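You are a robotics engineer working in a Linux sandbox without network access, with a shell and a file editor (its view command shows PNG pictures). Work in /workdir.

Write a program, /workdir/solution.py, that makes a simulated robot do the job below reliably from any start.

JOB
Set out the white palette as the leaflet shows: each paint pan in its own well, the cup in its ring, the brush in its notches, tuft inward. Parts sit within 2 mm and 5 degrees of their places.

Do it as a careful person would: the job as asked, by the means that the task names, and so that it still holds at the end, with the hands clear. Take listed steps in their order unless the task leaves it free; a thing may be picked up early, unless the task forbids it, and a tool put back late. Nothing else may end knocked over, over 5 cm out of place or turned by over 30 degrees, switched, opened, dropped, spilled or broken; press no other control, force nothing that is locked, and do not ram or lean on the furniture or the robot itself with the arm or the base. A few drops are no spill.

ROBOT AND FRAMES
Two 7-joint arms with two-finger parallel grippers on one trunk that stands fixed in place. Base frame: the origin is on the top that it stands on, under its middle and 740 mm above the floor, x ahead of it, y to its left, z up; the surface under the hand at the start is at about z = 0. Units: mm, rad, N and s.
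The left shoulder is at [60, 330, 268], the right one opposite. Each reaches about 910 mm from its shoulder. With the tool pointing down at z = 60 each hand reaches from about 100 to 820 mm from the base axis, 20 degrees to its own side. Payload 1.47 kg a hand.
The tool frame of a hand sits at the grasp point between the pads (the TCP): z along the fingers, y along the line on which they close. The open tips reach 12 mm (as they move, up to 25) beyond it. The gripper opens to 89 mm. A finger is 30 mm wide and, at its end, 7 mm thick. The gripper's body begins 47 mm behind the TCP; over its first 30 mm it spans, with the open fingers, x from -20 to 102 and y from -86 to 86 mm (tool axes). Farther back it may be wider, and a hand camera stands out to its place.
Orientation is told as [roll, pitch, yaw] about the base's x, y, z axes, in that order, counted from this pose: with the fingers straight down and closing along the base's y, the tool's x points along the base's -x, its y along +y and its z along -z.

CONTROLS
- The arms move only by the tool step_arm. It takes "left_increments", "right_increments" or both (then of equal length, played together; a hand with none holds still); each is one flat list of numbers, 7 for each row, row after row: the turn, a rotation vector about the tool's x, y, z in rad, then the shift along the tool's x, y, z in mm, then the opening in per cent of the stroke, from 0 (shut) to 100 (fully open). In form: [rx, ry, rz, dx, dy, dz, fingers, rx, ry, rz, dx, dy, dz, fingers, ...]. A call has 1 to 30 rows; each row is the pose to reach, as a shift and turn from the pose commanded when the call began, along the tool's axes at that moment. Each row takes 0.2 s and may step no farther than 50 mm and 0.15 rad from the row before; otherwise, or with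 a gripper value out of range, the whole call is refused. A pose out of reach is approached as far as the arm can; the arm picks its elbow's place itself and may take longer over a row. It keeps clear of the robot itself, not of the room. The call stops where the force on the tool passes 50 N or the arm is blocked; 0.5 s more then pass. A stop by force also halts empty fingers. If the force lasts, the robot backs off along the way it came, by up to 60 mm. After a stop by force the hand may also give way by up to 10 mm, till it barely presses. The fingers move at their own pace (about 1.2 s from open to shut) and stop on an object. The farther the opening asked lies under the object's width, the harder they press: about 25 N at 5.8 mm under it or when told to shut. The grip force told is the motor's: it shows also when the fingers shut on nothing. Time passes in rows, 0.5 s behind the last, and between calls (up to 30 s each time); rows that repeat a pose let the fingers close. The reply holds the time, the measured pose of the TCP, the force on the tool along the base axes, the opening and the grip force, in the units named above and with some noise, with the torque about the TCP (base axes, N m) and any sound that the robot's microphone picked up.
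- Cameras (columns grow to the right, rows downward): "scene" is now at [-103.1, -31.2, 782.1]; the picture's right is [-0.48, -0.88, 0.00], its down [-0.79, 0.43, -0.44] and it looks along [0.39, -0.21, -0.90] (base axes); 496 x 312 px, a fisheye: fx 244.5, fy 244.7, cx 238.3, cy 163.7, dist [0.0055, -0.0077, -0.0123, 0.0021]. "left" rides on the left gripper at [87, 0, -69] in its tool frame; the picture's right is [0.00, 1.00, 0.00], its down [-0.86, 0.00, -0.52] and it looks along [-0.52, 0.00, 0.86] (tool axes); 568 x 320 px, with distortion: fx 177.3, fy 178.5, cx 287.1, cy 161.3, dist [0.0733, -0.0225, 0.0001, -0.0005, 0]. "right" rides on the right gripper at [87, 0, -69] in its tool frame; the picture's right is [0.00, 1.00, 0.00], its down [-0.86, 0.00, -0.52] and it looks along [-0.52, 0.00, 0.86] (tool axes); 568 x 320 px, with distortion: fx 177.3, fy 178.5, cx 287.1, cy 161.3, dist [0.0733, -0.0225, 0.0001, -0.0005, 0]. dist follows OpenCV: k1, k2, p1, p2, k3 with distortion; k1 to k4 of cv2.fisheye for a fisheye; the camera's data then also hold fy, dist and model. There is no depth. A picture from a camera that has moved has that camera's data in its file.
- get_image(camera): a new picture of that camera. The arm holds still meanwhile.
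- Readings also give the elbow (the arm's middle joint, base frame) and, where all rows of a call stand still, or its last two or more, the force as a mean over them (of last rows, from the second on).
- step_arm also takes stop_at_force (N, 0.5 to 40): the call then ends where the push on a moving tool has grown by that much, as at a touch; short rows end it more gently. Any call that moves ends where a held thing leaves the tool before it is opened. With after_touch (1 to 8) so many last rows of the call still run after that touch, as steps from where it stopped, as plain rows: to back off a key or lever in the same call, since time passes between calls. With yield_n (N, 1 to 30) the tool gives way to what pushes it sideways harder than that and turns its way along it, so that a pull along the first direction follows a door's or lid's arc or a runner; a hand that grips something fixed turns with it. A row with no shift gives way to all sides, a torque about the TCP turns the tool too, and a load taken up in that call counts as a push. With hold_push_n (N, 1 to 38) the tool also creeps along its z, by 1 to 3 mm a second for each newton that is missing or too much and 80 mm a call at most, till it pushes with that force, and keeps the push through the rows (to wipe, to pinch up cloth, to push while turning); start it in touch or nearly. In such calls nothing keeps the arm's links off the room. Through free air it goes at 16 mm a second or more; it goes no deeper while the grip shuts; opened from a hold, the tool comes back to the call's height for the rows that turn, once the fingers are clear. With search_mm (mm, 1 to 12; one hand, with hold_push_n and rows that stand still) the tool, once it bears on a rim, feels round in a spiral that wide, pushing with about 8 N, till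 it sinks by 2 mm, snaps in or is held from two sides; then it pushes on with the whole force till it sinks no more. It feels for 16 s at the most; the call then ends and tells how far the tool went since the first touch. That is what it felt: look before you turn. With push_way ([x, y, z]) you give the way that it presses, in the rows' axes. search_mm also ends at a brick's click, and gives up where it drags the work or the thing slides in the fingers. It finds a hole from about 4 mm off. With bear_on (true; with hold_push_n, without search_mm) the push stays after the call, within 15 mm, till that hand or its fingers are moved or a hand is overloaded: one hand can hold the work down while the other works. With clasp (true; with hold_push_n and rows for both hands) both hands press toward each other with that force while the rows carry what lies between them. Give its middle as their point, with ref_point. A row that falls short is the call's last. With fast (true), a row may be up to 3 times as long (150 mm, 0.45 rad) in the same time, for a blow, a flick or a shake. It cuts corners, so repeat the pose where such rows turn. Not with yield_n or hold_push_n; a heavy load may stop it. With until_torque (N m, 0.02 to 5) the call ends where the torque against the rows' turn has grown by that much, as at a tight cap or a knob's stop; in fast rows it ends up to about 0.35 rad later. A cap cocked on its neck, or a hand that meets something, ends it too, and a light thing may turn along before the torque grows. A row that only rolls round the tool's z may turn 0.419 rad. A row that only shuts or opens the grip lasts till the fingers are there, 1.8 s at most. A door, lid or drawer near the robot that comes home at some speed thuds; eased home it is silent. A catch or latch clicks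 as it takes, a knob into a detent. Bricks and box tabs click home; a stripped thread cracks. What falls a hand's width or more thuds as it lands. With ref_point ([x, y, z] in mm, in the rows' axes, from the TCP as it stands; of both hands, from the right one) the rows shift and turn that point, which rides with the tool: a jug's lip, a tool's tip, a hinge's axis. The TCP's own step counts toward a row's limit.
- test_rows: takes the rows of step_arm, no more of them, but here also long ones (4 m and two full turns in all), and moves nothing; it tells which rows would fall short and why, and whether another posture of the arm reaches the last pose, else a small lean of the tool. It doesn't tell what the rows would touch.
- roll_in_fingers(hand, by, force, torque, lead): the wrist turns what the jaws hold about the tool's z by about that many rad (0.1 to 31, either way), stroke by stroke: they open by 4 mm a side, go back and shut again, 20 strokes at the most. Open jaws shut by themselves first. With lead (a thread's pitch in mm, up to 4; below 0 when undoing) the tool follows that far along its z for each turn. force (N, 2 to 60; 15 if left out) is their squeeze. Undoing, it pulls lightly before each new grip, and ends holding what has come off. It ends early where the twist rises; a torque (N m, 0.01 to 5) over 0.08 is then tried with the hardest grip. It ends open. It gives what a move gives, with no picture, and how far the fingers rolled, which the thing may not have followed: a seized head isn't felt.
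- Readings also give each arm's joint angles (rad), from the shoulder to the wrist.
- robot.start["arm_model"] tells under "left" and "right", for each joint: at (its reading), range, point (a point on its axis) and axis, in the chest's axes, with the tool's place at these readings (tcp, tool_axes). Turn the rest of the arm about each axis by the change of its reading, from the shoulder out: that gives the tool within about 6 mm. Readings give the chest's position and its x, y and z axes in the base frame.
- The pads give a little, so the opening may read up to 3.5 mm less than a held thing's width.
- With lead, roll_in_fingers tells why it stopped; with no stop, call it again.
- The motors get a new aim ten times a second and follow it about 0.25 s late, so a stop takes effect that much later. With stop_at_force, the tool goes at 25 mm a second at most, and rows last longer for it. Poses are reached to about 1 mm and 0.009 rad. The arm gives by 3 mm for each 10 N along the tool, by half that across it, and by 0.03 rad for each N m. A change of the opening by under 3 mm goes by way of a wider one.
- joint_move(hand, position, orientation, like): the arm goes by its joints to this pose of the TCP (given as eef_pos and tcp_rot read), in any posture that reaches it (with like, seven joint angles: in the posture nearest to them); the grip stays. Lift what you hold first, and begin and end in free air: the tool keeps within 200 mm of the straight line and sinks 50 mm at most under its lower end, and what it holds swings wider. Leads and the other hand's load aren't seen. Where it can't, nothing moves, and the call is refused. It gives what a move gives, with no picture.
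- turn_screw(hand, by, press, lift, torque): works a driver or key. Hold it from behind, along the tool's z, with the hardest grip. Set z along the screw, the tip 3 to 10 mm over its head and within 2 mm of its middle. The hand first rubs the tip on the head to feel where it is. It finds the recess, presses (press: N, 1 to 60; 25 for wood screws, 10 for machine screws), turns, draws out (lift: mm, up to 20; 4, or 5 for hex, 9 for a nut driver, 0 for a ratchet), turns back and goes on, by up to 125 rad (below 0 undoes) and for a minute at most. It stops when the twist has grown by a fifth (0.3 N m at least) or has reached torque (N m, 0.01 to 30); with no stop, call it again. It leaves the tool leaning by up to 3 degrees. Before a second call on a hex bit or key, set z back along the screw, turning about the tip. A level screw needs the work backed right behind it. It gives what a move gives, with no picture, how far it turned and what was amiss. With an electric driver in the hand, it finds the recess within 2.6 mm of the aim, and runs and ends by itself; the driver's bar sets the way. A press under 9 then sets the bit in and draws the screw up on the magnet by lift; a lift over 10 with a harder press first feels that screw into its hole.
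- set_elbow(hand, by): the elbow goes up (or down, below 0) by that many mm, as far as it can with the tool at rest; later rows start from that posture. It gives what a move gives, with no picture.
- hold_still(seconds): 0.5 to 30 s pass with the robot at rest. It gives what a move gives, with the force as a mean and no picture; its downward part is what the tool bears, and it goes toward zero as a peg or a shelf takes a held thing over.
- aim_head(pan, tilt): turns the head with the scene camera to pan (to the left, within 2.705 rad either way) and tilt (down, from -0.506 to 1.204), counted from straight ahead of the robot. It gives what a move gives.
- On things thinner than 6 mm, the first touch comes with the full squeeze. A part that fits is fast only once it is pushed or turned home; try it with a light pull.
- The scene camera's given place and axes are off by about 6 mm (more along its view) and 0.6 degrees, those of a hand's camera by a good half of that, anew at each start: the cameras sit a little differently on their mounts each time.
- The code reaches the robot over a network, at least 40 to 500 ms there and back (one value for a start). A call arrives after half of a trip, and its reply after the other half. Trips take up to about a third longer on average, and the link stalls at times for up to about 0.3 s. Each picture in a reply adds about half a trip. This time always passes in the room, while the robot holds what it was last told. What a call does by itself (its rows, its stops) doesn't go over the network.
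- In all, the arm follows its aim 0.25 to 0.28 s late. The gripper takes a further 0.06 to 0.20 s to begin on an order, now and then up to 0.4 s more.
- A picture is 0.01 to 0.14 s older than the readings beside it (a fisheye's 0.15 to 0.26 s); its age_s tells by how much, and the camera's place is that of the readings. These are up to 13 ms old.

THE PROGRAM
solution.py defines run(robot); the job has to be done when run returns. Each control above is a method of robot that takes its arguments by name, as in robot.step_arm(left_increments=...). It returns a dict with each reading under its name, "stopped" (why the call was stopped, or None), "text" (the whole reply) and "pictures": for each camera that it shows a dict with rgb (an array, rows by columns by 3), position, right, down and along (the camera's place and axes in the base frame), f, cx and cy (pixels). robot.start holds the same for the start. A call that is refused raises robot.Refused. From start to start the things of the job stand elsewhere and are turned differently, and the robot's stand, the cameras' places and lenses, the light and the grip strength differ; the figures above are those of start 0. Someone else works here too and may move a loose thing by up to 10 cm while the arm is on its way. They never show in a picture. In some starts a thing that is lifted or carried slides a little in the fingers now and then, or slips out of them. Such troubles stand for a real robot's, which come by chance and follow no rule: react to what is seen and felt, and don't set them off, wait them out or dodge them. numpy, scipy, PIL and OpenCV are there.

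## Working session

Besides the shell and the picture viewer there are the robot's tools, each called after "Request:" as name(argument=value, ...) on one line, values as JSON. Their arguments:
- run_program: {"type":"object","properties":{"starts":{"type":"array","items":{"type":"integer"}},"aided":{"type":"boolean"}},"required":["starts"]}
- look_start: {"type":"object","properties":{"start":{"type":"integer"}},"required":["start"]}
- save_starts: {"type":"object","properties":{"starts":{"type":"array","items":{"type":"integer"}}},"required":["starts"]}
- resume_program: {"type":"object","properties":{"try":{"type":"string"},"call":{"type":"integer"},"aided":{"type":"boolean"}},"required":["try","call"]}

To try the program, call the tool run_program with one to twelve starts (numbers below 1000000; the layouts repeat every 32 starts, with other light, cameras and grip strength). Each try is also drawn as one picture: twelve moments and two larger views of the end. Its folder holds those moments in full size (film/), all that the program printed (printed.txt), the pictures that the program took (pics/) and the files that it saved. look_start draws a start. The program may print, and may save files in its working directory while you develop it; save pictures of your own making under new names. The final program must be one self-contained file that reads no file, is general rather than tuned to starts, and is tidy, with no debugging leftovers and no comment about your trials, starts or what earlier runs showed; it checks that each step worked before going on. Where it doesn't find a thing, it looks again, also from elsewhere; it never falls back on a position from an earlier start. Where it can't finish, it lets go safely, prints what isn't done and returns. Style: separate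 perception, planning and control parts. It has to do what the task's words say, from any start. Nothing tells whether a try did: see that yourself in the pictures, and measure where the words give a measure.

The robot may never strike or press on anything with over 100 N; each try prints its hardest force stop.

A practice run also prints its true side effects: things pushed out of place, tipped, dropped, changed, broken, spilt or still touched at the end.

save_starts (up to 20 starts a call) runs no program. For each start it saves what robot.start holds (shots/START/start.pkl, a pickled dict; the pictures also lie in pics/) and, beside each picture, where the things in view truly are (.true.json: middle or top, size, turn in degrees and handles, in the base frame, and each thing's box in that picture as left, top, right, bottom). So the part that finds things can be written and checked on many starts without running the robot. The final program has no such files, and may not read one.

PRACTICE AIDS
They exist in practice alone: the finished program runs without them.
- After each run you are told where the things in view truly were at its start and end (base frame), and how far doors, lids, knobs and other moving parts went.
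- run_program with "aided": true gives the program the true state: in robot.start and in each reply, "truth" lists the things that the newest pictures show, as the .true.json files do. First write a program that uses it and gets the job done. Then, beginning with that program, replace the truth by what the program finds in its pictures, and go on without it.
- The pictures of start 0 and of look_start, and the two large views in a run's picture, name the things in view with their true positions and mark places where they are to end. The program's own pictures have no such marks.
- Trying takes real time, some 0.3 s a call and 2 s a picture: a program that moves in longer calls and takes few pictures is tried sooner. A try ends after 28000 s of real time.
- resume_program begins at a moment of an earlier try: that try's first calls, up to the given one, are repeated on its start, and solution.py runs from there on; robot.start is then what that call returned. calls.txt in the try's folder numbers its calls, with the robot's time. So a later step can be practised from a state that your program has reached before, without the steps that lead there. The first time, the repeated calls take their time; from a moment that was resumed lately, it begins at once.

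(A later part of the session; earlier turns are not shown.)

Request:
run_program(starts=[65,68,71,69,73,75,66,79], aided=true)

```text
start 65: the program ran to its end; ended at 837 s after 450 calls; force stops 0; side effects: none; picture: runs/042_start65/film.png
truly, at the start (base frame, mm): watercolour palette middle [244.0, 27.0, 15.0], turned 179.0 degrees; yellow paint pan middle [140.0, 218.0, 6.0], turned -106.0 degrees; orange paint pan middle [259.0, 162.0, 6.0], turned 179.0 degrees; red paint pan middle [249.0, -226.0, 6.0], turned 147.0 degrees; pink paint pan middle [140.0, 286.0, 6.0], turned 168.0 degrees; purple paint pan middle [289.0, -127.0, 6.0], turned 9.0 degrees; blue paint pan middle [120.0, -203.0, 6.0], turned 121.0 degrees; teal paint pan middle [371.0, -266.0, 6.0], turned 135.0 degrees; green paint pan middle [193.0, -112.0, 6.0], turned -121.0 degrees; beige paint pan middle [257.0, 366.0, 6.0], turned 159.0 degrees; brown paint pan middle [240.0, 276.0, 6.0], turned -107.0 degrees; grey paint pan middle [363.0, 250.0, 6.0], turned -151.0 degrees; black paint pan middle [436.0, -188.0, 6.0], turned -129.0 degrees; small water cup middle [322.0, 382.0, 17.0], turned -94.0 degrees; watercolour brush middle [347.0, -149.0, 15.0], turned 0.0 degrees; palette leaflet middle [555.0, 69.0, 133.0], turned -79.0 degrees
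truly, at the end (base frame, mm): watercolour palette middle [292.0, 25.0, 15.0], turned 179.0 degrees; yellow paint pan middle [404.0, 23.0, 18.0], turned 179.0 degrees; orange paint pan middle [371.0, 24.0, 18.0], turned -1.0 degrees; red paint pan middle [338.0, 24.0, 18.0], turned 179.0 degrees; pink paint pan middle [305.0, 24.0, 18.0], turned 179.0 degrees; purple paint pan middle [272.0, 25.0, 18.0], turned -1.0 degrees; blue paint pan middle [239.0, 25.0, 18.0], turned -1.0 degrees; teal paint pan middle [405.0, 73.0, 18.0], turned -1.0 degrees; green paint pan middle [372.0, 74.0, 18.0], turned -1.0 degrees; beige paint pan middle [339.0, 74.0, 18.0], turned 179.0 degrees; brown paint pan middle [306.0, 74.0, 18.0], turned 179.0 degrees; grey paint pan middle [273.0, 75.0, 18.0], turned 179.0 degrees; black paint pan middle [240.0, 75.0, 18.0], turned -1.0 degrees; small water cup middle [189.0, 54.0, 33.0], turned -156.0 degrees; watercolour brush middle [335.0, -27.0, 28.0], turned 89.0 degrees; easel mast middle [360.0, -380.0, 6.0], turned 0.0 degrees
[c450 p84] The palette is set out.

[c450 p84] palette [292.7  25. ] 179.0 cpu 112 clock 836.6

start 68: the program ran to its end; ended at 1055 s after 537 calls; force stops 0; side effects: none; picture: runs/042_start68/film.png
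truly, at the start (base frame, mm): watercolour palette middle [286.0, -4.0, 15.0], turned -90.0 degrees; yellow paint pan middle [151.0, 287.0, 6.0], turned 13.0 degrees; orange paint pan middle [294.0, 170.0, 6.0], turned 68.0 degrees; red paint pan middle [420.0, 31.0, 6.0], turned 158.0 degrees; pink paint pan middle [307.0, 290.0, 6.0], turned 18.0 degrees; purple paint pan middle [300.0, -279.0, 6.0], turned -6.0 degrees; blue paint pan middle [502.0, -264.0, 6.0], turned -108.0 degrees; teal paint pan middle [109.0, -72.0, 6.0], turned 9.0 degrees; green paint pan middle [178.0, -170.0, 6.0], turned -96.0 degrees; beige paint pan middle [398.0, 199.0, 6.0], turned 125.0 degrees; brown paint pan middle [160.0, -105.0, 6.0], turned -145.0 degrees; grey paint pan middle [138.0, 29.0, 6.0], turned 47.0 degrees; black paint pan middle [232.0, -364.0, 6.0], turned -64.0 degrees; small water cup middle [68.0, 160.0, 17.0], turned 66.0 degrees; watercolour brush middle [383.0, -196.0, 15.0], turned 1.0 degrees; palette leaflet middle [554.0, 43.0, 133.0], turned -92.0 degrees
truly, at the end (base frame, mm): watercolour palette middle [259.0, 10.0, 15.0], turned -91.0 degrees; yellow paint pan middle [261.0, 123.0, 18.0], turned -91.0 degrees; orange paint pan middle [260.0, 89.0, 18.0], turned -90.0 degrees; red paint pan middle [259.0, 56.0, 18.0], turned 89.0 degrees; pink paint pan middle [260.0, 24.0, 18.0], turned 89.0 degrees; purple paint pan middle [259.0, -10.0, 18.0], turned 89.0 degrees; blue paint pan middle [259.0, -43.0, 18.0], turned -90.0 degrees; teal paint pan middle [211.0, 123.0, 18.0], turned 90.0 degrees; green paint pan middle [210.0, 90.0, 18.0], turned -91.0 degrees; beige paint pan middle [209.0, 57.0, 18.0], turned 89.0 degrees; brown paint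 pan middle [209.0, 24.0, 18.0], turned -91.0 degrees; grey paint pan middle [209.0, -9.0, 18.0], turned 89.0 degrees; black paint pan middle [208.0, -42.0, 18.0], turned -91.0 degrees; small water cup middle [230.0, -93.0, 33.0], turned 66.0 degrees; watercolour brush middle [312.0, 52.0, 28.0], turned 179.0 degrees; brush rest middle [383.0, -211.0, 9.0], turned -89.0 degrees
[c537 p82] The palette is set out.
yellow: it left the fingers; brown: the arm did not get through x2
[c537 p82] palette [259.1  10.7] -90.3 cpu 130 clock 1054.5

start 71: the program ran to its end; ended at 925 s after 498 calls; force stops 0; side effects: none; picture: runs/042_start71/film.png
truly, at the start (base frame, mm): watercolour palette middle [140.0, 116.0, 15.0], turned -89.0 degrees; orange paint pan middle [283.0, 98.0, 6.0], turned 42.0 degrees; red paint pan middle [218.0, -182.0, 6.0], turned -94.0 degrees; pink paint pan middle [337.0, 251.0, 6.0], turned 70.0 degrees; purple paint pan middle [346.0, -170.0, 6.0], turned 89.0 degrees; blue paint pan middle [124.0, -62.0, 6.0], turned 37.0 degrees; teal paint pan middle [107.0, -193.0, 6.0], turned 114.0 degrees; green paint pan middle [268.0, -27.0, 6.0], turned -107.0 degrees; beige paint pan middle [402.0, 297.0, 6.0], turned -177.0 degrees; brown paint pan middle [287.0, 392.0, 6.0], turned -138.0 degrees; grey paint pan middle [368.0, 58.0, 6.0], turned 140.0 degrees; black paint pan middle [218.0, -241.0, 6.0], turned -68.0 degrees; small water cup middle [237.0, 523.0, 17.0], turned 104.0 degrees; watercolour brush middle [354.0, -52.0, 15.0], turned -35.0 degrees; palette leaflet middle [541.0, 130.0, 133.0], turned -87.0 degrees; brush rest middle [345.0, -63.0, 9.0], turned -125.0 degrees
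truly, at the end (base frame, mm): watercolour palette middle [140.0, 116.0, 15.0], turned -89.0 degrees; yellow paint pan middle [139.0, 227.0, 18.0], turned -90.0 degrees; orange paint pan middle [139.0, 195.0, 18.0], turned -89.0 degrees; red paint pan middle [140.0, 161.0, 18.0], turned -89.0 degrees; pink paint pan middle [141.0, 128.0, 18.0], turned 91.0 degrees; purple paint pan middle [141.0, 96.0, 18.0], turned 90.0 degrees; blue paint pan middle [141.0, 62.0, 18.0], turned -89.0 degrees; teal paint pan middle [89.0, 226.0, 18.0], turned -89.0 degrees; green paint pan middle [89.0, 194.0, 18.0], turned -89.0 degrees; beige paint pan middle [89.0, 161.0, 18.0], turned 91.0 degrees; brown paint pan middle [90.0, 128.0, 18.0], turned 90.0 degrees; grey paint pan middle [90.0, 95.0, 18.0], turned 91.0 degrees; black paint pan middle [91.0, 62.0, 18.0], turned -89.0 degrees; small water cup middle [115.0, 12.0, 33.0], turned 104.0 degrees; watercolour brush middle [193.0, 159.0, 28.0], turned -179.0 degrees; easel mast middle [360.0, -380.0, 6.0], turned 0.0 degrees
[c498 p75] The palette is set out.
teal: the palette could not be seen from two sid; beige: the arm did not get through
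[c498 p75] palette [140.7 115.3] -89.6 cpu 96 clock 924.8

start 69: the program ran to its end; ended at 668 s after 401 calls; force stops 0; side effects: none; picture: runs/042_start69/film.png
truly, at the start (base frame, mm): watercolour palette middle [183.0, 91.0, 15.0], turned 84.0 degrees; yellow paint pan middle [370.0, 371.0, 6.0], turned 110.0 degrees; red paint pan middle [147.0, -265.0, 6.0], turned -23.0 degrees; pink paint pan middle [358.0, 495.0, 6.0], turned -11.0 degrees; purple paint pan middle [300.0, -291.0, 6.0], turned 162.0 degrees; blue paint pan middle [116.0, -90.0, 6.0], turned 158.0 degrees; teal paint pan middle [410.0, -135.0, 6.0], turned 98.0 degrees; green paint pan middle [174.0, -115.0, 6.0], turned -86.0 degrees; beige paint pan middle [331.0, 270.0, 6.0], turned -78.0 degrees; brown paint pan middle [348.0, 157.0, 6.0], turned -93.0 degrees; grey paint pan middle [332.0, 43.0, 6.0], turned 16.0 degrees; black paint pan middle [401.0, -257.0, 6.0], turned -101.0 degrees; small water cup middle [38.0, 205.0, 17.0], turned 21.0 degrees; watercolour brush middle [343.0, -81.0, 15.0], turned -12.0 degrees; palette leaflet middle [567.0, 148.0, 133.0], turned -87.0 degrees; easel mast middle [360.0, -380.0, 6.0], turned 0.0 degrees
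truly, at the end (base frame, mm): watercolour palette middle [183.0, 91.0, 15.0], turned 84.0 degrees; yellow paint pan middle [171.0, -20.0, 18.0], turned 84.0 degrees; orange paint pan middle [174.0, 12.0, 18.0], turned 83.0 degrees; red paint pan middle [177.0, 46.0, 18.0], turned -97.0 degrees; pink paint pan middle [181.0, 79.0, 18.0], turned -96.0 degrees; purple paint pan middle [184.0, 111.0, 18.0], turned 83.0 degrees; blue paint pan middle [188.0, 143.0, 18.0], turned -95.0 degrees; teal paint pan middle [220.0, -26.0, 18.0], turned 84.0 degrees; green paint pan middle [223.0, 7.0, 18.0], turned -96.0 degrees; beige paint pan middle [228.0, 39.0, 18.0], turned -96.0 degrees; brown paint pan middle [231.0, 73.0, 18.0], turned -96.0 degrees; grey paint pan middle [235.0, 105.0, 18.0], turned -96.0 degrees; black paint pan middle [237.0, 138.0, 18.0], turned 84.0 degrees; small water cup middle [220.0, 191.0, 33.0], turned 105.0 degrees; watercolour brush middle [126.0, 54.0, 28.0], turned -6.0 degrees; easel mast middle [360.0, -380.0, 6.0], turned 0.0 degrees
[c401 p75] The palette is set out.
grey: the fingers did not close on it
[c401 p75] palette [182.8  90.7] 83.9 cpu 102 clock 668.0

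start 73: the program ran to its end; ended at 726 s after 416 calls; force stops 0; side effects: none; picture: runs/042_start73/film.png
truly, at the start (base frame, mm): watercolour palette middle [278.0, 82.0, 15.0], turned -93.0 degrees; yellow paint pan middle [124.0, 18.0, 6.0], turned -158.0 degrees; orange paint pan middle [213.0, 371.0, 6.0], turned -99.0 degrees; red paint pan middle [149.0, -256.0, 6.0], turned -173.0 degrees; pink paint pan middle [280.0, 286.0, 6.0], turned 50.0 degrees; purple paint pan middle [234.0, -286.0, 6.0], turned -162.0 degrees; blue paint pan middle [139.0, 119.0, 6.0], turned -152.0 degrees; teal paint pan middle [164.0, -94.0, 6.0], turned 75.0 degrees; green paint pan middle [288.0, -118.0, 6.0], turned -109.0 degrees; beige paint pan middle [227.0, 448.0, 6.0], turned -69.0 degrees; brown paint pan middle [108.0, 184.0, 6.0], turned -59.0 degrees; grey paint pan middle [163.0, 225.0, 6.0], turned 168.0 degrees; black paint pan middle [336.0, -176.0, 6.0], turned -58.0 degrees; small water cup middle [370.0, 290.0, 17.0], turned 177.0 degrees; watercolour brush middle [411.0, -103.0, 15.0], turned -5.0 degrees; palette leaflet middle [571.0, 50.0, 133.0], turned -95.0 degrees
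truly, at the end (base frame, mm): watercolour palette middle [278.0, 82.0, 15.0], turned -93.0 degrees; yellow paint pan middle [284.0, 195.0, 18.0], turned -93.0 degrees; orange paint pan middle [282.0, 162.0, 18.0], turned -93.0 degrees; red paint pan middle [280.0, 129.0, 18.0], turned -93.0 degrees; pink paint pan middle [279.0, 95.0, 18.0], turned 87.0 degrees; purple paint pan middle [277.0, 63.0, 18.0], turned -93.0 degrees; blue paint pan middle [276.0, 29.0, 18.0], turned -93.0 degrees; teal paint pan middle [234.0, 196.0, 18.0], turned 87.0 degrees; green paint pan middle [232.0, 164.0, 18.0], turned -93.0 degrees; beige paint pan middle [231.0, 131.0, 18.0], turned 87.0 degrees; brown paint pan middle [229.0, 98.0, 18.0], turned -93.0 degrees; grey paint pan middle [227.0, 65.0, 18.0], turned -94.0 degrees; black paint pan middle [225.0, 33.0, 18.0], turned -93.0 degrees; small water cup middle [246.0, -20.0, 33.0], turned -178.0 degrees; watercolour brush middle [332.0, 122.0, 28.0], turned 177.0 degrees; easel mast middle [360.0, -380.0, 6.0], turned 0.0 degrees
[c416 p78] The palette is set out.
brown: the hand did not get there; cup: it is no longer there
[c416 p78] palette [278.3  81.9] -93.0 cpu 102 clock 725.8

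start 75: the program ran to its end; ended at 2373 s after 1403 calls; force stops 0; side effects: wp cup is still touched; picture: runs/042_start75/film.png
truly, at the start (base frame, mm): watercolour palette middle [325.0, 483.0, 15.0], turned 93.0 degrees; yellow paint pan middle [155.0, 781.0, 6.0], turned 89.0 degrees; orange paint pan middle [104.0, 580.0, 6.0], turned -18.0 degrees; red paint pan middle [144.0, 142.0, 6.0], turned -27.0 degrees; pink paint pan middle [225.0, 787.0, 6.0], turned -174.0 degrees; purple paint pan middle [198.0, 356.0, 6.0], turned 10.0 degrees; blue paint pan middle [295.0, 244.0, 6.0], turned -91.0 degrees; teal paint pan middle [174.0, 525.0, 6.0], turned -27.0 degrees; green paint pan middle [124.0, 416.0, 6.0], turned -106.0 degrees; beige paint pan middle [166.0, 596.0, 6.0], turned -173.0 degrees; brown paint pan middle [122.0, 649.0, 6.0], turned 135.0 degrees; grey paint pan middle [411.0, 731.0, 6.0], turned -87.0 degrees; black paint pan middle [179.0, 217.0, 6.0], turned -104.0 degrees; small water cup middle [370.0, 674.0, 17.0], turned -136.0 degrees; watercolour brush middle [377.0, 191.0, 15.0], turned -3.0 degrees; easel mast middle [360.0, 20.0, 6.0], turned 0.0 degrees
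truly, at the end (base frame, mm): watercolour palette middle [325.0, 483.0, 15.0], turned 93.0 degrees; yellow paint pan middle [342.0, 595.0, 25.0], turned -103.0 degrees; orange paint pan middle [329.0, 404.0, 18.0], turned -87.0 degrees; red paint pan middle [327.0, 437.0, 18.0], turned 93.0 degrees; pink paint pan middle [326.0, 470.0, 18.0], turned 93.0 degrees; purple paint pan middle [324.0, 504.0, 18.0], turned 93.0 degrees; blue paint pan middle [322.0, 537.0, 18.0], turned -87.0 degrees; teal paint pan middle [380.0, 373.0, 18.0], turned -87.0 degrees; green paint pan middle [379.0, 406.0, 18.0], turned -87.0 degrees; beige paint pan middle [377.0, 440.0, 18.0], turned 92.0 degrees; brown paint pan middle [376.0, 472.0, 18.0], turned 93.0 degrees; grey paint pan middle [374.0, 505.0, 18.0], turned -87.0 degrees; black paint pan middle [373.0, 538.0, 18.0], turned -87.0 degrees; small water cup middle [347.0, 588.0, 50.0], turned -143.0 degrees; watercolour brush middle [275.0, 438.0, 28.0], turned 3.0 degrees; palette leaflet middle [554.0, 479.0, 133.0], turned -96.0 degrees
yellow: it left the fingers; yellow: it was not found x3; brown: it left the fingers x2; cup: the way down to its place is not free x29; e 2166, in approach
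    if not rig.glide(hand, r
[c1403 p316] palette [325.6 483.3] 92.7 cpu 375 clock 2369.8

start 66: the program ran to its end; ended at 779 s after 431 calls; force stops 0; side effects: none; picture: runs/042_start66/film.png
truly, at the start (base frame, mm): watercolour palette middle [181.0, 549.0, 15.0], turned 79.0 degrees; yellow paint pan middle [355.0, 580.0, 6.0], turned 118.0 degrees; orange paint pan middle [338.0, 812.0, 6.0], turned 82.0 degrees; red paint pan middle [115.0, 217.0, 6.0], turned -69.0 degrees; pink paint pan middle [260.0, 858.0, 6.0], turned 38.0 degrees; purple paint pan middle [199.0, 146.0, 6.0], turned 56.0 degrees; blue paint pan middle [250.0, 354.0, 6.0], turned 24.0 degrees; teal paint pan middle [338.0, 64.0, 6.0], turned 77.0 degrees; green paint pan middle [305.0, 329.0, 6.0], turned -88.0 degrees; beige paint pan middle [473.0, 743.0, 6.0], turned -90.0 degrees; brown paint pan middle [379.0, 413.0, 6.0], turned 115.0 degrees; grey paint pan middle [377.0, 652.0, 6.0], turned -120.0 degrees; black paint pan middle [311.0, 147.0, 6.0], turned -74.0 degrees; small water cup middle [227.0, 747.0, 17.0], turned 149.0 degrees; watercolour brush middle [416.0, 248.0, 15.0], turned 4.0 degrees; easel mast middle [360.0, 20.0, 6.0], turned 0.0 degrees
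truly, at the end (base frame, mm): watercolour palette middle [181.0, 549.0, 15.0], turned 79.0 degrees; yellow paint pan middle [159.0, 439.0, 18.0], turned -101.0 degrees; orange paint pan middle [165.0, 472.0, 18.0], turned 79.0 degrees; red paint pan middle [172.0, 504.0, 18.0], turned 79.0 degrees; pink paint pan middle [178.0, 536.0, 18.0], turned 79.0 degrees; purple paint pan middle [184.0, 569.0, 18.0], turned 79.0 degrees; blue paint pan middle [190.0, 601.0, 18.0], turned 79.0 degrees; teal paint pan middle [208.0, 429.0, 18.0], turned -101.0 degrees; green paint pan middle [215.0, 463.0, 18.0], turned 79.0 degrees; beige paint pan middle [221.0, 494.0, 18.0], turned -101.0 degrees; brown paint pan middle [227.0, 527.0, 18.0], turned 79.0 degrees; grey paint pan middle [234.0, 560.0, 18.0], turned -101.0 degrees; black paint pan middle [240.0, 591.0, 18.0], turned -101.0 degrees; small water cup middle [226.0, 646.0, 33.0], turned 138.0 degrees; watercolour brush middle [121.0, 518.0, 28.0], turned -11.0 degrees; easel leaflet middle [549.0, -350.0, 133.0], turned -90.0 degrees
[c431 p71] The palette is set out.
yellow: the hand met something
[c431 p71] palette [180.7 549.7] 78.8 cpu 76 clock 779.3

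start 79: the program ran to its end; ended at 877 s after 507 calls; force stops 0; side effects: none; picture: runs/042_start79/film.png
truly, at the start (base frame, mm): watercolour palette middle [294.0, 25.0, 15.0], turned -89.0 degrees; yellow paint pan middle [123.0, 51.0, 6.0], turned -126.0 degrees; orange paint pan middle [383.0, 376.0, 6.0], turned -26.0 degrees; red paint pan middle [112.0, -159.0, 6.0], turned 159.0 degrees; pink paint pan middle [283.0, 242.0, 6.0], turned 172.0 degrees; purple paint pan middle [357.0, -170.0, 6.0], turned -92.0 degrees; blue paint pan middle [110.0, -70.0, 6.0], turned 138.0 degrees; teal paint pan middle [176.0, 2.0, 6.0], turned 176.0 degrees; green paint pan middle [307.0, -160.0, 6.0], turned -106.0 degrees; beige paint pan middle [125.0, 204.0, 6.0], turned 39.0 degrees; brown paint pan middle [157.0, 301.0, 6.0], turned -28.0 degrees; black paint pan middle [262.0, -206.0, 6.0], turned -110.0 degrees; small water cup middle [502.0, 285.0, 17.0], turned -76.0 degrees; watercolour brush middle [414.0, -264.0, 15.0], turned 1.0 degrees; palette leaflet middle [551.0, 13.0, 133.0], turned -93.0 degrees; brush rest middle [413.0, -279.0, 9.0], turned -89.0 degrees
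truly, at the end (base frame, mm): watercolour palette middle [294.0, 25.0, 15.0], turned -89.0 degrees; yellow paint pan middle [292.0, 138.0, 18.0], turned -89.0 degrees; orange paint pan middle [292.0, 105.0, 18.0], turned -89.0 degrees; red paint pan middle [293.0, 72.0, 18.0], turned -89.0 degrees; pink paint pan middle [294.0, 38.0, 18.0], turned 91.0 degrees; purple paint pan middle [295.0, 5.0, 18.0], turned -89.0 degrees; blue paint pan middle [294.0, -27.0, 18.0], turned 91.0 degrees; teal paint pan middle [242.0, 136.0, 18.0], turned 91.0 degrees; green paint pan middle [242.0, 104.0, 18.0], turned -89.0 degrees; beige paint pan middle [243.0, 70.0, 18.0], turned 91.0 degrees; brown paint pan middle [244.0, 38.0, 18.0], turned -88.0 degrees; grey paint pan middle [244.0, 4.0, 18.0], turned -89.0 degrees; black paint pan middle [245.0, -28.0, 18.0], turned -89.0 degrees; small water cup middle [269.0, -77.0, 33.0], turned -134.0 degrees; watercolour brush middle [346.0, 69.0, 28.0], turned -179.0 degrees; brush rest middle [414.0, -279.0, 9.0], turned -89.0 degrees
[c507 p85] The palette is set out.
pink: the fingers did not close on it
[c507 p85] palette [294.5  25.6] -88.6 cpu 99 clock 876.8
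```

```bash
cd /workdir; python rep.py 042_start75 | cut -c1-200 | head -50; grep -n "^\[c\(5[0-9]\|6[0-9]\) " runs/042_start75/moves.txt | cut -c1-100; sed -n 318,352p src/p5_control.py
```

```text
== 042_start75
c54 p21 survey ['left'] [327.4 483.8] 92.57001037047975   14 []
c54 p21 yellow [155, 780, 0] l w19 l0
c66 p22 STOP joint_move left [328.6, 581.1, 107.5] stopped (left hand): the held thing left the tool; the commanded pose is now the measur
c66 p22 >> yellow: it left the fingers
c75 p26 toppled 0.5035002 1 [368.6 611.1  15. ] False
c147 p48 toppled 0.62917656 1 [443.  295.5   0. ] False
c173 p57 toppled 0.55720913 2 [366.  367.8  15. ] False
c181 p60 toppled 0.4913639 1 [271.7 377.7  15. ] False
c188 p63 toppled 0.5290031 1 [381.3 483.2  15. ] False
c196 p66 toppled 0.5395234 0 [267.5 520.7  15. ] False
c203 p69 toppled 0.5611681 2 [382.9 540.   15. ] False
c210 p72 toppled 0.56160164 2 [287.3 598.4  15. ] False
c210 p72 >> yellow: it was not found
c210 p72 orange [104, 581, 0] l w19 l0 | 0.3,-0.2,2.5>-0.4,-0.3,-0.4 FIT(-0.3,,-0.,,,0.)
c230 p75 red [144, 141, 0] l w30 l12 | 0.5,-0.1,2.4>0.6,0.1,-0.2 FIT(-0.6,,0.4,,0.)
c252 p78 pink [225, 786, 0] l w30 l0 | -0.5,0.2,2.8>-0.7,-0.3,0.1 FIT(-0.8,,0.1,,0.)
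c272 p81 purple [199, 355, 0] l w30 l25 | -1.,-0.3,1.8>-1.2,-0.2,1.6 1.,-0.2,0.3
c298 p84 felt purple 0.27011980089365295 FIT(0.4,,0.4,,0.)
c300 p84 blue [294, 244, 0] l w30 l0 | 0.2,0.4,0. FIT(0.2,,0.2,,0.)
c320 p87 teal [176, 524, 0] l w30 l0 | -0.4,-0.,-0.2 FIT(-0.4,,0.1,,-0.)
c340 p90 green [125, 416, 0] l w30 l62 | -0.4,-0.7,2.9>0.1,-0.1,-0.3 FIT(0.8,,0.8,,0.)
c367 p93 beige [165, 596, 0] l w30 l0 | -0.3,-0.2,0.4 FIT(-0.4,,0.2,,0.)
c385 p96 brown [122, 649, 0] l w30 l0
c395 p97 STOP joint_move left [123.4, 648.4, 86.2] stopped (left hand): the held thing left the tool; the commanded pose is now the measure
c395 p97 >> brown: it left the fingers
c397 p98 brown [124, 648, 0] l w30 l0
c406 p99 STOP joint_move left [141.4, 646.2, 85.7] stopped (left hand): the held thing left the tool; the commanded pose is now the measure
c406 p99 >> brown: it left the fingers
c408 p100 brown [126, 647, 0] l w30 l0 | -0.1,-0.4,0.2 FIT(-0.,,,0.3,,0.)
c426 p103 grey [411, 731, 0] l w30 l0 | 0.5,0.2,1.3>0.3,0.4,-0.2 FIT(-0.4,,0.4,,0.)
c446 p106 black [180, 216, 0] l w30 l25 | -0.3,-0.2,0.2 FIT(0.3,,0.6,,0.)
c467 p109 cup [370, 674, 0] l w40 l0
c479 p111 STOP step_arm left [347.7, 588.3, 71.3] stopped in row 6 (left hand): the force on the tool changed by as much as was asked; the c
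c479 p111 >> cup: the way down to its place is not free
c486 p112 cup [339, 701, 0] l w40 l0
c498 p114 STOP step_arm left [346.7, 587.5, 70.6] stopped in row 6 (left hand): the force on the tool changed by as much as was asked; the c
c498 p114 >> cup: the way down to its place is not free
c505 p115 cup [340, 700, 0] l w40 l0
c517 p117 STOP step_arm left [347.5, 588.5, 69.9] stopped in row 6 (left hand): the force on the tool changed by as much as was asked; the c
c517 p117 >> cup: the way down to its place is not free
c525 p118 cup [341, 700, 0] l w40 l0
c537 p120 STOP step_arm left [346.8, 587.8, 69.9] stopped in row 6 (left hand): the force on the tool changed by as much as was asked; the c
c537 p120 >> cup: the way down to its place is not free
c545 p121 cup [339, 701, 0] l w40 l0
c557 p123 STOP step_arm left [347.2, 589.8, 70.9] stopped in row 6 (left hand): the force on the tool changed by as much as was asked; the c
c557 p123 >> cup: the way down to its place is not free
c564 p124 cup [340, 700, 0] l w40 l0
c576 p126 STOP step_arm left [346.4, 587.0, 70.8] stopped in row 6 (left hand): the force on the tool changed by as much as was asked; the c
c576 p126 >> cup: the way down to its place is not free
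34:[c50 p19] t76.0 joint_move right [296.4, 328.1, 258.6] w88.9 F[0.3, -1.0, -0.8] q[1.189, 0.438, -
35:[c51 p19] t77.7 joint_move right [325.2, 444.2, 98.1] w88.9 F[0.2, 0.1, -0.8] q[1.194, 1.143, 0.0
36:[c53 p20] t80.0 joint_move right [310.4, 449.3, 171.0] w88.9 F[-0.1, 0.2, -0.1] q[1.285, 1.037, 0
37:[c55 p21] t105.9 step_arm left [306.1, 502.2, 370.7] w32.7 F[0.0, 0.0, -0.5] q[-0.634, -0.592, 0.
38:[c56 p21] t108.0 joint_move right [562.9, 22.0, 392.5] w88.9 F[0.5, 0.0, -0.4] q[0.637, 0.283, 0.
39:[c57 p21] t109.7 joint_move right [359.5, -330.0, 480.0] w88.9 F[-0.3, 0.3, -0.2] q[0.002, -0.461
40:[c58 p21] t111.1 joint_move right [359.9, -330.3, 369.5] w88.9 F[1.2, -0.2, 0.7] q[0.002, -0.588,
41:[c59 p21] t113.5 joint_move left [154.8, 779.1, 85.6] w32.7 F[-0.8, -0.4, -0.2] q[-1.319, 0.183, 
42:[c62 p22] t117.6 step_arm left [155.8, 779.7, 43.4] w32.7 F[0.1, 0.3, -0.4] q[-1.311, 0.281, -0.0
43:[c63 p22] t119.3 step_arm left [154.9, 780.7, 30.6] w32.7 F[-0.8, -0.4, 0.4] q[-1.312, 0.314, -0.
44:[c64 p22] t121.2 step_arm left [154.9, 780.7, 30.7] w18.8 F[-0.4, 0.0, 0.4] q[-1.312, 0.314, -0.0
45:[c65 p22] t122.6 step_arm left [153.4, 780.6, 85.9] w18.8 F[-0.4, -0.9, 0.6] q[-1.304, 0.183, -0.
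46:[c66 p22] t124.7 joint_move left [328.6, 581.1, 107.5] w0.0 F[-0.7, -0.2, 0.0] q[-0.744, -0.141, 
47:[c67 p22] t125.9 joint_move left [345.5, 581.2, 159.9] w0.0 F[0.8, 0.3, -0.4] q[-0.705, -0.298, -
48:[c69 p23] t132.3 joint_move left [332.4, 578.4, 147.9] w0.0 F[0.3, -0.3, 0.6] q[-0.674, -0.136, 0
    def search_palette(self, around, hands=HANDS):
        def is_found(hand):
            if hand in self.calibrated:
                return self.look(hand, for_parts=False).palette is not None
            return self.scene.find_palette(self.rig.view(hand), free_lens=True)

        if not self.search(around, is_found, hands):
            raise Setback("the palette was not found")

    def locate(self, name):
        """The loose thing of this name; unless it is known, it is searched for, upright or fallen over."""
        scene, examined = self.scene, []
        around = self.rig.last_known.get(name, scene.palette)

        def examine(place):
            if all(apart(place, other) > 25 for other in examined):
                examined.append(place)
                with contextlib.suppress(Setback):
                    views = self.views_around(carry(inv(scene.palette), [*place[:2, 3], PLATE_TOP]), with_palette=False)
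                    if name == "cup":
                        scene.find_toppled_cup(views, place)
                    else:
                        scene.find_toppled_pan(name, views, place)
            return name in scene.named()

        def is_found(hand):
            view = self.look(hand)
            if name == "cup" and any(map(examine, scene.blue_lumps(view))):
                return True
            guess = None if name in scene.named() else scene.find_on_palette(name, view)
            if guess is not None:
                fit = scene.fit_on_palette(name, self.views_around(guess[:3, 3]), guess, AT_ANY_HEIGHT)
                if fit and could_be(name, fit):
                    scene.note_on_palette(name, fit)
            return name in scene.named() or (name in PAINTS and any(map(examine, scene.white_boxes(view) + [around])))
```

```bash
cd /workdir; sed -n 140,400p src/p3_scene.py
```

```text
        if self.palette is not None:
            solids += [Solid(body, self.palette) for body in PALETTE_BODY]
            solids += [Solid(KINDS[name].shape, self.place(name)) for name in self.seated]
        return solids

    def covering(self, view, frame):
        """The bodies that may hide edges of the palette, were it at this pose; the seated pans apart."""
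        seated = {name: KINDS[name].body(frame @ PLACES[name]) for name in self.seated}
        standing = [carry(frame, body) for body in PALETTE_BODY[1:]] + [thing.body for thing in self.things]
        return (standing + view.load + [body for name, body in seated.items() if name not in PAINTS],
                [body for name, body in seated.items() if name in PAINTS])

    def move_palette(self, frame):
        for thing in self.things:
            if self.is_over_palette(thing.pose):
                thing.pose = frame @ inv(self.palette) @ thing.pose
        self.palette = frame
        self.room.flat |= self.room.grid.footprint(carry(frame, PALETTE_BODY[0]), 10)
        self.room.rebuild()

    def find_palette(self, view, free_lens=False):
        """Looks for the palette all over a view."""
        guesses = [guess for guess in suggest_palettes(view, view.surroundings(450, 4))
                   if guess[0, 3] < self.room.back - 180 and guess[1, 3] < self.room.left - 60]
        fits = [fit_palette([view], guess @ pose(yaw=yaw), self, (8, 6, 4, 3, 2, 1.5), free_lens)
                for guess in guesses[:4] for yaw in (0, 180)]
        fits = [fit for fit in fits if fit.holds and fit.marks > 15 and fit.doubt < (9 if free_lens else 1)]
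        if fits:
            self.move_palette(max(fits, key=lambda fit: fit.marks).pose)
        return bool(fits)

    def follow_palette(self, view):
        """Takes the palette's pose from a calibrated view, if the view gives it."""
        if view.shows(carry(self.palette, EDGE_POINTS)).mean() < 0.2:
            return
        fit = fit_palette([view], self.palette, self)
        if not fit.holds and self.find_palette(view):
            fit = fit_palette([view], self.palette, self)
        if fit.holds and fit.marks > 8 and fit.doubt < 0.35:
            self.move_palette(fit.pose)
            view.palette = fit.pose

    def sightings(self, kind, view, on_palette):
        """Fits of the parts of a kind that a view shows on the table or on the palette, the best first."""
        height = PLATE_TOP + kind.lying if on_palette else REST_HEIGHT if kind is BRUSH else 0
        fits = [self.fit_loose(kind, view, guess) for guess in SUGGEST[kind](view, view.surroundings(340, 2), height)
                if self.is_over_palette(guess) == on_palette and self.is_worth_fitting(kind, guess, view)]
        return sorted((fit for fit in fits if self.is_real(kind, fit, view)), key=lambda fit: -fit.score)

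    def fit_loose(self, kind, view, guess, spread=ON_SURFACE):
        return fit_part(kind, [view], guess, spread, masked=self.bodies(kind, guess) + view.load)

    def is_real(self, kind, fit, view):
        """Whether a fit shows a part; dull colours abound, so a pan on the table must have table around it."""
        if fit and kind in TOPPLED_PANS:
            return seam_contrast(kind, view, fit.pose[None, :3, 3], yaw_of(fit.pose))[0] > 0.5
        on_palette = bool(fit) and self.is_over_palette(fit.pose)
        if on_palette and kind is BRUSH:
            return is_handle(fit)
        if not is_convincing(kind, fit, [view] * on_palette):
            return False
        if on_palette or kind is not PAN:
            return True
        body, width = kind.body(fit.pose), max(1, round(530 / view.range_to(fit.pose)))
        known = self.bodies(kind, fit.pose) + view.load + [carry(self.palette, PALETTE_BODY[0])]
        ring = view.cover([body], 2 + 2 * width) & ~(view.cover([body], 1 + width) | view.hidden | view.cover(known, 2))
        is_dull = nearest_paint(fit.tone) in ("beige", "brown", "grey", "black")
        return view.table[ring].sum() >= (0.82 if is_dull else 0.5) * ring.sum()

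    def find_parts(self, view):
        """Drops the things that a view shows to be gone, and notes those that it shows on the table."""
        self.things = [thing for thing in self.things if not self.is_gone(thing, view)]
        for kind in (CUP, BRUSH, PAN):
            for fit in self.sightings(kind, view, False)[:None if kind is PAN else 1]:
                self.note(kind, fit, view)

    def find_on_palette(self, name, view):
        """The pose in the palette's frame at which a view shows a part lying on the palette, or None."""
        fits = self.sightings(KINDS[name], view, True)
        frames = [inv(self.palette) @ fit.pose for fit in fits if could_be(name, fit)]
        return next((frame for frame in frames if self.can_lie_at(name, frame)), None)

    def fixtures(self):
        """All known bodies that stand on the table or on the plate."""
        return self.bodies(None, self.palette) + [carry(self.palette, body) for body in PALETTE_BODY[1:]]

    def likeliest_toppled(self, views, around, reach):
        """Score, pose and kind of the toppled pan that views show best near a pose."""
        places = Grid(around[:2, 3] - reach, around[:2, 3] + reach, 2).at(0).reshape(-1, 3)
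        places[:, 2] = [(PLATE_TOP - 1) * self.is_over_palette(pose(*place)) for place in places]
        places = places[gaps([Solid(body) for body in self.fixtures()], np.c_[places, np.zeros(len(places))]) > 4]
        suggestions = [(*suggest_toppled(kind, views, places), kind) for kind in TOPPLED_PANS if len(places)]
        return max(suggestions, key=lambda suggestion: suggestion[0], default=(0, None, None))

    def white_boxes(self, view):
        """Places on the table where a single view seems to show a toppled pan."""
        grid = view.surroundings(340, 2)
        plate = grid.footprint(carry(self.palette, PALETTE_BODY[0]), 6)
        white = (view.sample(view.white, grid.at(PLATE_TOP)) > 0.5) & ~plate
        places = [pose(*centre) for centre, _, length, _ in blobs(grid, white, 120) if length < 50]
        return [place for place in places if self.is_worth_fitting(PAN_UPTURNED, place, view)
                and view.table_share(carry(place, drum(32, 0))) > 0.4
                and self.likeliest_toppled([view], place, 16)[0] > 0.85]

    def find_toppled_pan(self, name, views, around):
        """Notes a pan under this name if views from several sides show one that has fallen over near a pose."""
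        score, guess, kind = self.likeliest_toppled(views, around, 48)
        fit = score > 0.76 and fit_part(kind, views, guess, AT_ANY_HEIGHT, masked=self.fixtures(), rough=False)
        debug('toppled', score, kind and TOPPLED_PANS.index(kind), kind and guess[:3, 3], fit and (fit.pose[:3, 3], yaw_of(fit.pose), fit.colours.round().tolist()))
        if fit and fit.colours[-1].min() > 140 and np.ptp(fit.colours[-1]) < 30:
            height = np.clip(fit.pose[2, 3], PLATE_TOP - PAN.sink, PLATE_TOP) * self.is_over_palette(guess)
            frame = paint_ahead(kind, views, raised(fit.pose, height - fit.pose[2, 3]))
            self.things.append(Thing(kind, frame, 0, [tone(np.array(PAINTS[name]))]))

    def find_toppled_cup(self, views, around):
        """Notes the cup if views from several sides show it fallen over near a pose; it may have seemed upright."""
        height = PLATE_TOP * self.is_over_palette(around)
        places = Grid(around[:2, 3] - 40, around[:2, 3] + 40, 4).at(height).reshape(-1, 3)
        kind, fit = fit_toppled_cup(views, places, AT_ANY_HEIGHT if height else ON_SURFACE)
        if is_convincing(kind, fit):
            self.things = [thing for thing in self.things if thing.kind.upright is not CUP]
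            frame = mouth_ahead(views, fit.pose) if kind is CUP_ON_SIDE else fit.pose
            self.things.append(Thing(kind, frame, 0, [fit.tone]))

    def blue_lumps(self, view):
        return [place for place in suggest_blue_lumps(view, view.surroundings(260, 2)) if self.room.is_open(place)]

    @staticmethod
    def is_gone(thing, view):
        points = carry(thing.pose, box(16, 6, thing.kind.top / 2, thing.kind.top))
        return view.range_to(thing.pose) < 520 and view.table_share(points) > 0.9

    def is_worth_fitting(self, kind, guess, view):
        top = carry(guess, [0, 0, kind.top])
        if view.range_to(guess) > 520 or unit(view.origin - top)[2] < 0.45 or not self.room.is_open(guess):
            return False
        if not view.shows(kind.body(guess)).mean() > 0.7:
            return False
        if not self.is_over_palette(guess) and view.table_share(carry(guess, drum(40, 0))) < 0.2:
            return False
        return kind is BRUSH or not view.sample(view.cover(self.bodies(kind, guess) + view.load), top[None, None])[0, 0]

    def note(self, kind, fit, view):
        """Merges a sighting with the thing that is known there."""
        known = [thing for thing in self.things if thing.kind is kind and apart(thing.pose, fit.pose) <= SAME_THING]
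        thing = known[0] if known else Thing(kind, fit.pose)
        self.things = [other for other in self.things if other not in known] + [thing]
        if view.range_to(fit.pose) < max(1.2 * thing.seen_from, 260) and not self.is_brush_on_palette(thing):
            self.move(thing, turned_like(kind, fit.pose, thing.pose))
            thing.seen_from = view.range_to(fit.pose)
        thing.tones.append(fit.tone)
        self.room.flat |= self.room.grid.footprint(thing.body, 10)

    def confirms(self, thing, fit, view):
        """Whether a fit in a close view shows a known thing; the handle alone, or a pan's own colour, will do."""
        if fit and thing.kind is BRUSH:
            return is_handle(fit)
        if thing.kind is not PAN or fit is None:
            return self.is_real(thing.kind, fit, view)
        change = norm(fit.tone - thing.tone)
        if self.is_real(PAN, fit, view):
            return change < 0.6 or nearest_paint(fit.tone) == nearest_paint(thing.tone)
        return change < 0.3 and fit.score > 0.75 and not self.is_over_palette(fit.pose)

    def measure(self, thing, view):
        """Takes a thing's pose from a close view; if the view doesn't show it, the thing is forgotten."""
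        fit = self.fit_loose(thing.kind, view, thing.pose)
        is_exact = self.is_brush_on_palette(thing)
        if fit and thing.kind is BRUSH and not is_exact:
            free = self.fit_loose(BRUSH, view, fit.pose, AT_ANY_HEIGHT) or fit
            height = min((BRUSH.lying, REST_HEIGHT), key=lambda height: abs(height - free.pose[2, 3]))
            fit = self.fit_loose(BRUSH, view, raised(free.pose, height - free.pose[2, 3]))
        if not self.confirms(thing, fit, view):
            self.things.remove(thing)
            return False
        if not (is_exact and is_near(thing.pose, fit.pose, 4, 4)):
            self.move(thing, fit.pose)
        return True

    def fit_on_palette(self, name, views, guess, spread):
        """Fits a part in the palette's frame; None if the views don't show it there."""
        kind, views = KINDS[name], [view.seen_in(view.palette) for view in views]
        is_loose = guess is not PLACES[name]
        if kind is BRUSH and is_loose:
            fits = [fit_part(kind, views, start, AT_ANY_SLOPE) for start in (guess, guess @ END_FOR_END)]
            fit = max((fit for fit in fits if is_convincing(kind, fit)), key=lambda fit: fit.score, default=None)
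        else:
            others = [KINDS[other].body(PLACES[other]) for other in self.seated - {name}]
            fit = fit_part(kind, views, guess, spread, masked=others, rough=kind is BRUSH or is_loose)
        debug('fit', name, len(views), fit and ((inv(PLACES[name]) @ fit.pose)[:3, 3], np.array(difference(PLACES[name], fit.pose)), float(round(fit.score, 2)), bool(is_convincing(kind, fit, views)), fit.colours.round().astype(int).tolist()))
        return fit if is_convincing(kind, fit, views) and self.can_lie_at(name, fit.pose) else None

    def can_lie_at(self, name, frame):
        """Whether a part at a pose in the palette's frame would neither float nor be sunk in anything."""
        others = [Solid(KINDS[other].shape, PLACES[other]) for other in self.seated - {name}]
        core = carry(frame, np.vstack([box(15, 26, 4, 8), box(15, 0, 4, 8)]))
        is_free = name not in PAINTS or gaps(others, np.c_[core, np.zeros(len(core))]).min() > 0
        return is_free and 7 < frame[2, 3] - KINDS[name].lying < (52 if name == "brush" else 36)

    @staticmethod
    def is_in_place(name, fit):
        kind, place = KINDS[name], PLACES[name]
        if not (fit and could_be(name, fit)):
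            return False
        x, y, height = abs(fit.pose - place)[:3, 3]
        _, angle = difference(place, turned_like(kind, fit.pose, place))
        return height < 3.2 and all(np.less((x, y, angle), kind.leeway))

    def note_on_palette(self, name, fit):
        """Notes a part that lies on the palette as loose, even if it seems to have dropped into its place."""
        kind = KINDS[name]
        frame = raised(fit.pose, max(PLATE_TOP - PAN.sink - fit.pose[2, 3], 0))
        if self.is_in_place(name, fit):
            frame = turned_like(kind, PLACES[name], fit.pose)
        self.things.append(Thing(kind, self.palette @ frame, 0, [fit.tone]))

    def unseat(self, name, frame):
        """Notes a pan as lying loose at a pose in the palette's frame."""
        self.seated.remove(name)
        self.things.append(Thing(PAN, self.palette @ frame, 0, [tone(np.array(PAINTS[name]))]))

    def judge(self, name, views):
        """Measures a seated part in views from several sides; if it is out of place, it counts as loose again."""
        fit = self.fit_on_palette(name, views, PLACES[name], AT_ANY_HEIGHT)
        if not self.is_in_place(name, fit):
            self.seated.remove(name)
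            if fit:
                self.note_on_palette(name, fit)

    def pick_up(self, thing):
        """Forgets a thing that has been taken, and with it the sightings that fit no part."""
        named = self.named().values()
        self.things = [other for other in self.things if other in named and other is not thing]

    def named(self):
        """The loose things by name; each paint goes to one pan at most."""
        names = [name for name in PAINTS if name not in self.seated]
        pans = [thing for thing in self.things if thing.kind.upright is PAN]
        result = {}
        if names and pans:
            seen = [paint_distances(pan.tone) for pan in pans]
            distances = np.array([[column[name] for column in seen] for name in names])
            costs = np.minimum(distances, 0.45) + [0.04 / len(pan.tones) for pan in pans]
            result = {names[i]: pans[j] for i, j in zip(*optimize.linear_sum_assignment(costs))
                      if distances[i, j] < min(0.45, distances[:, j].min() + 0.12)}
        for name in ("cup", "brush"):
            fitting = [thing for thing in self.things if thing.kind.upright is KINDS[name]]
            if fitting and name not in self.seated:
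                result[name] = max(fitting, key=lambda thing: len(thing.tones))
        return result
```

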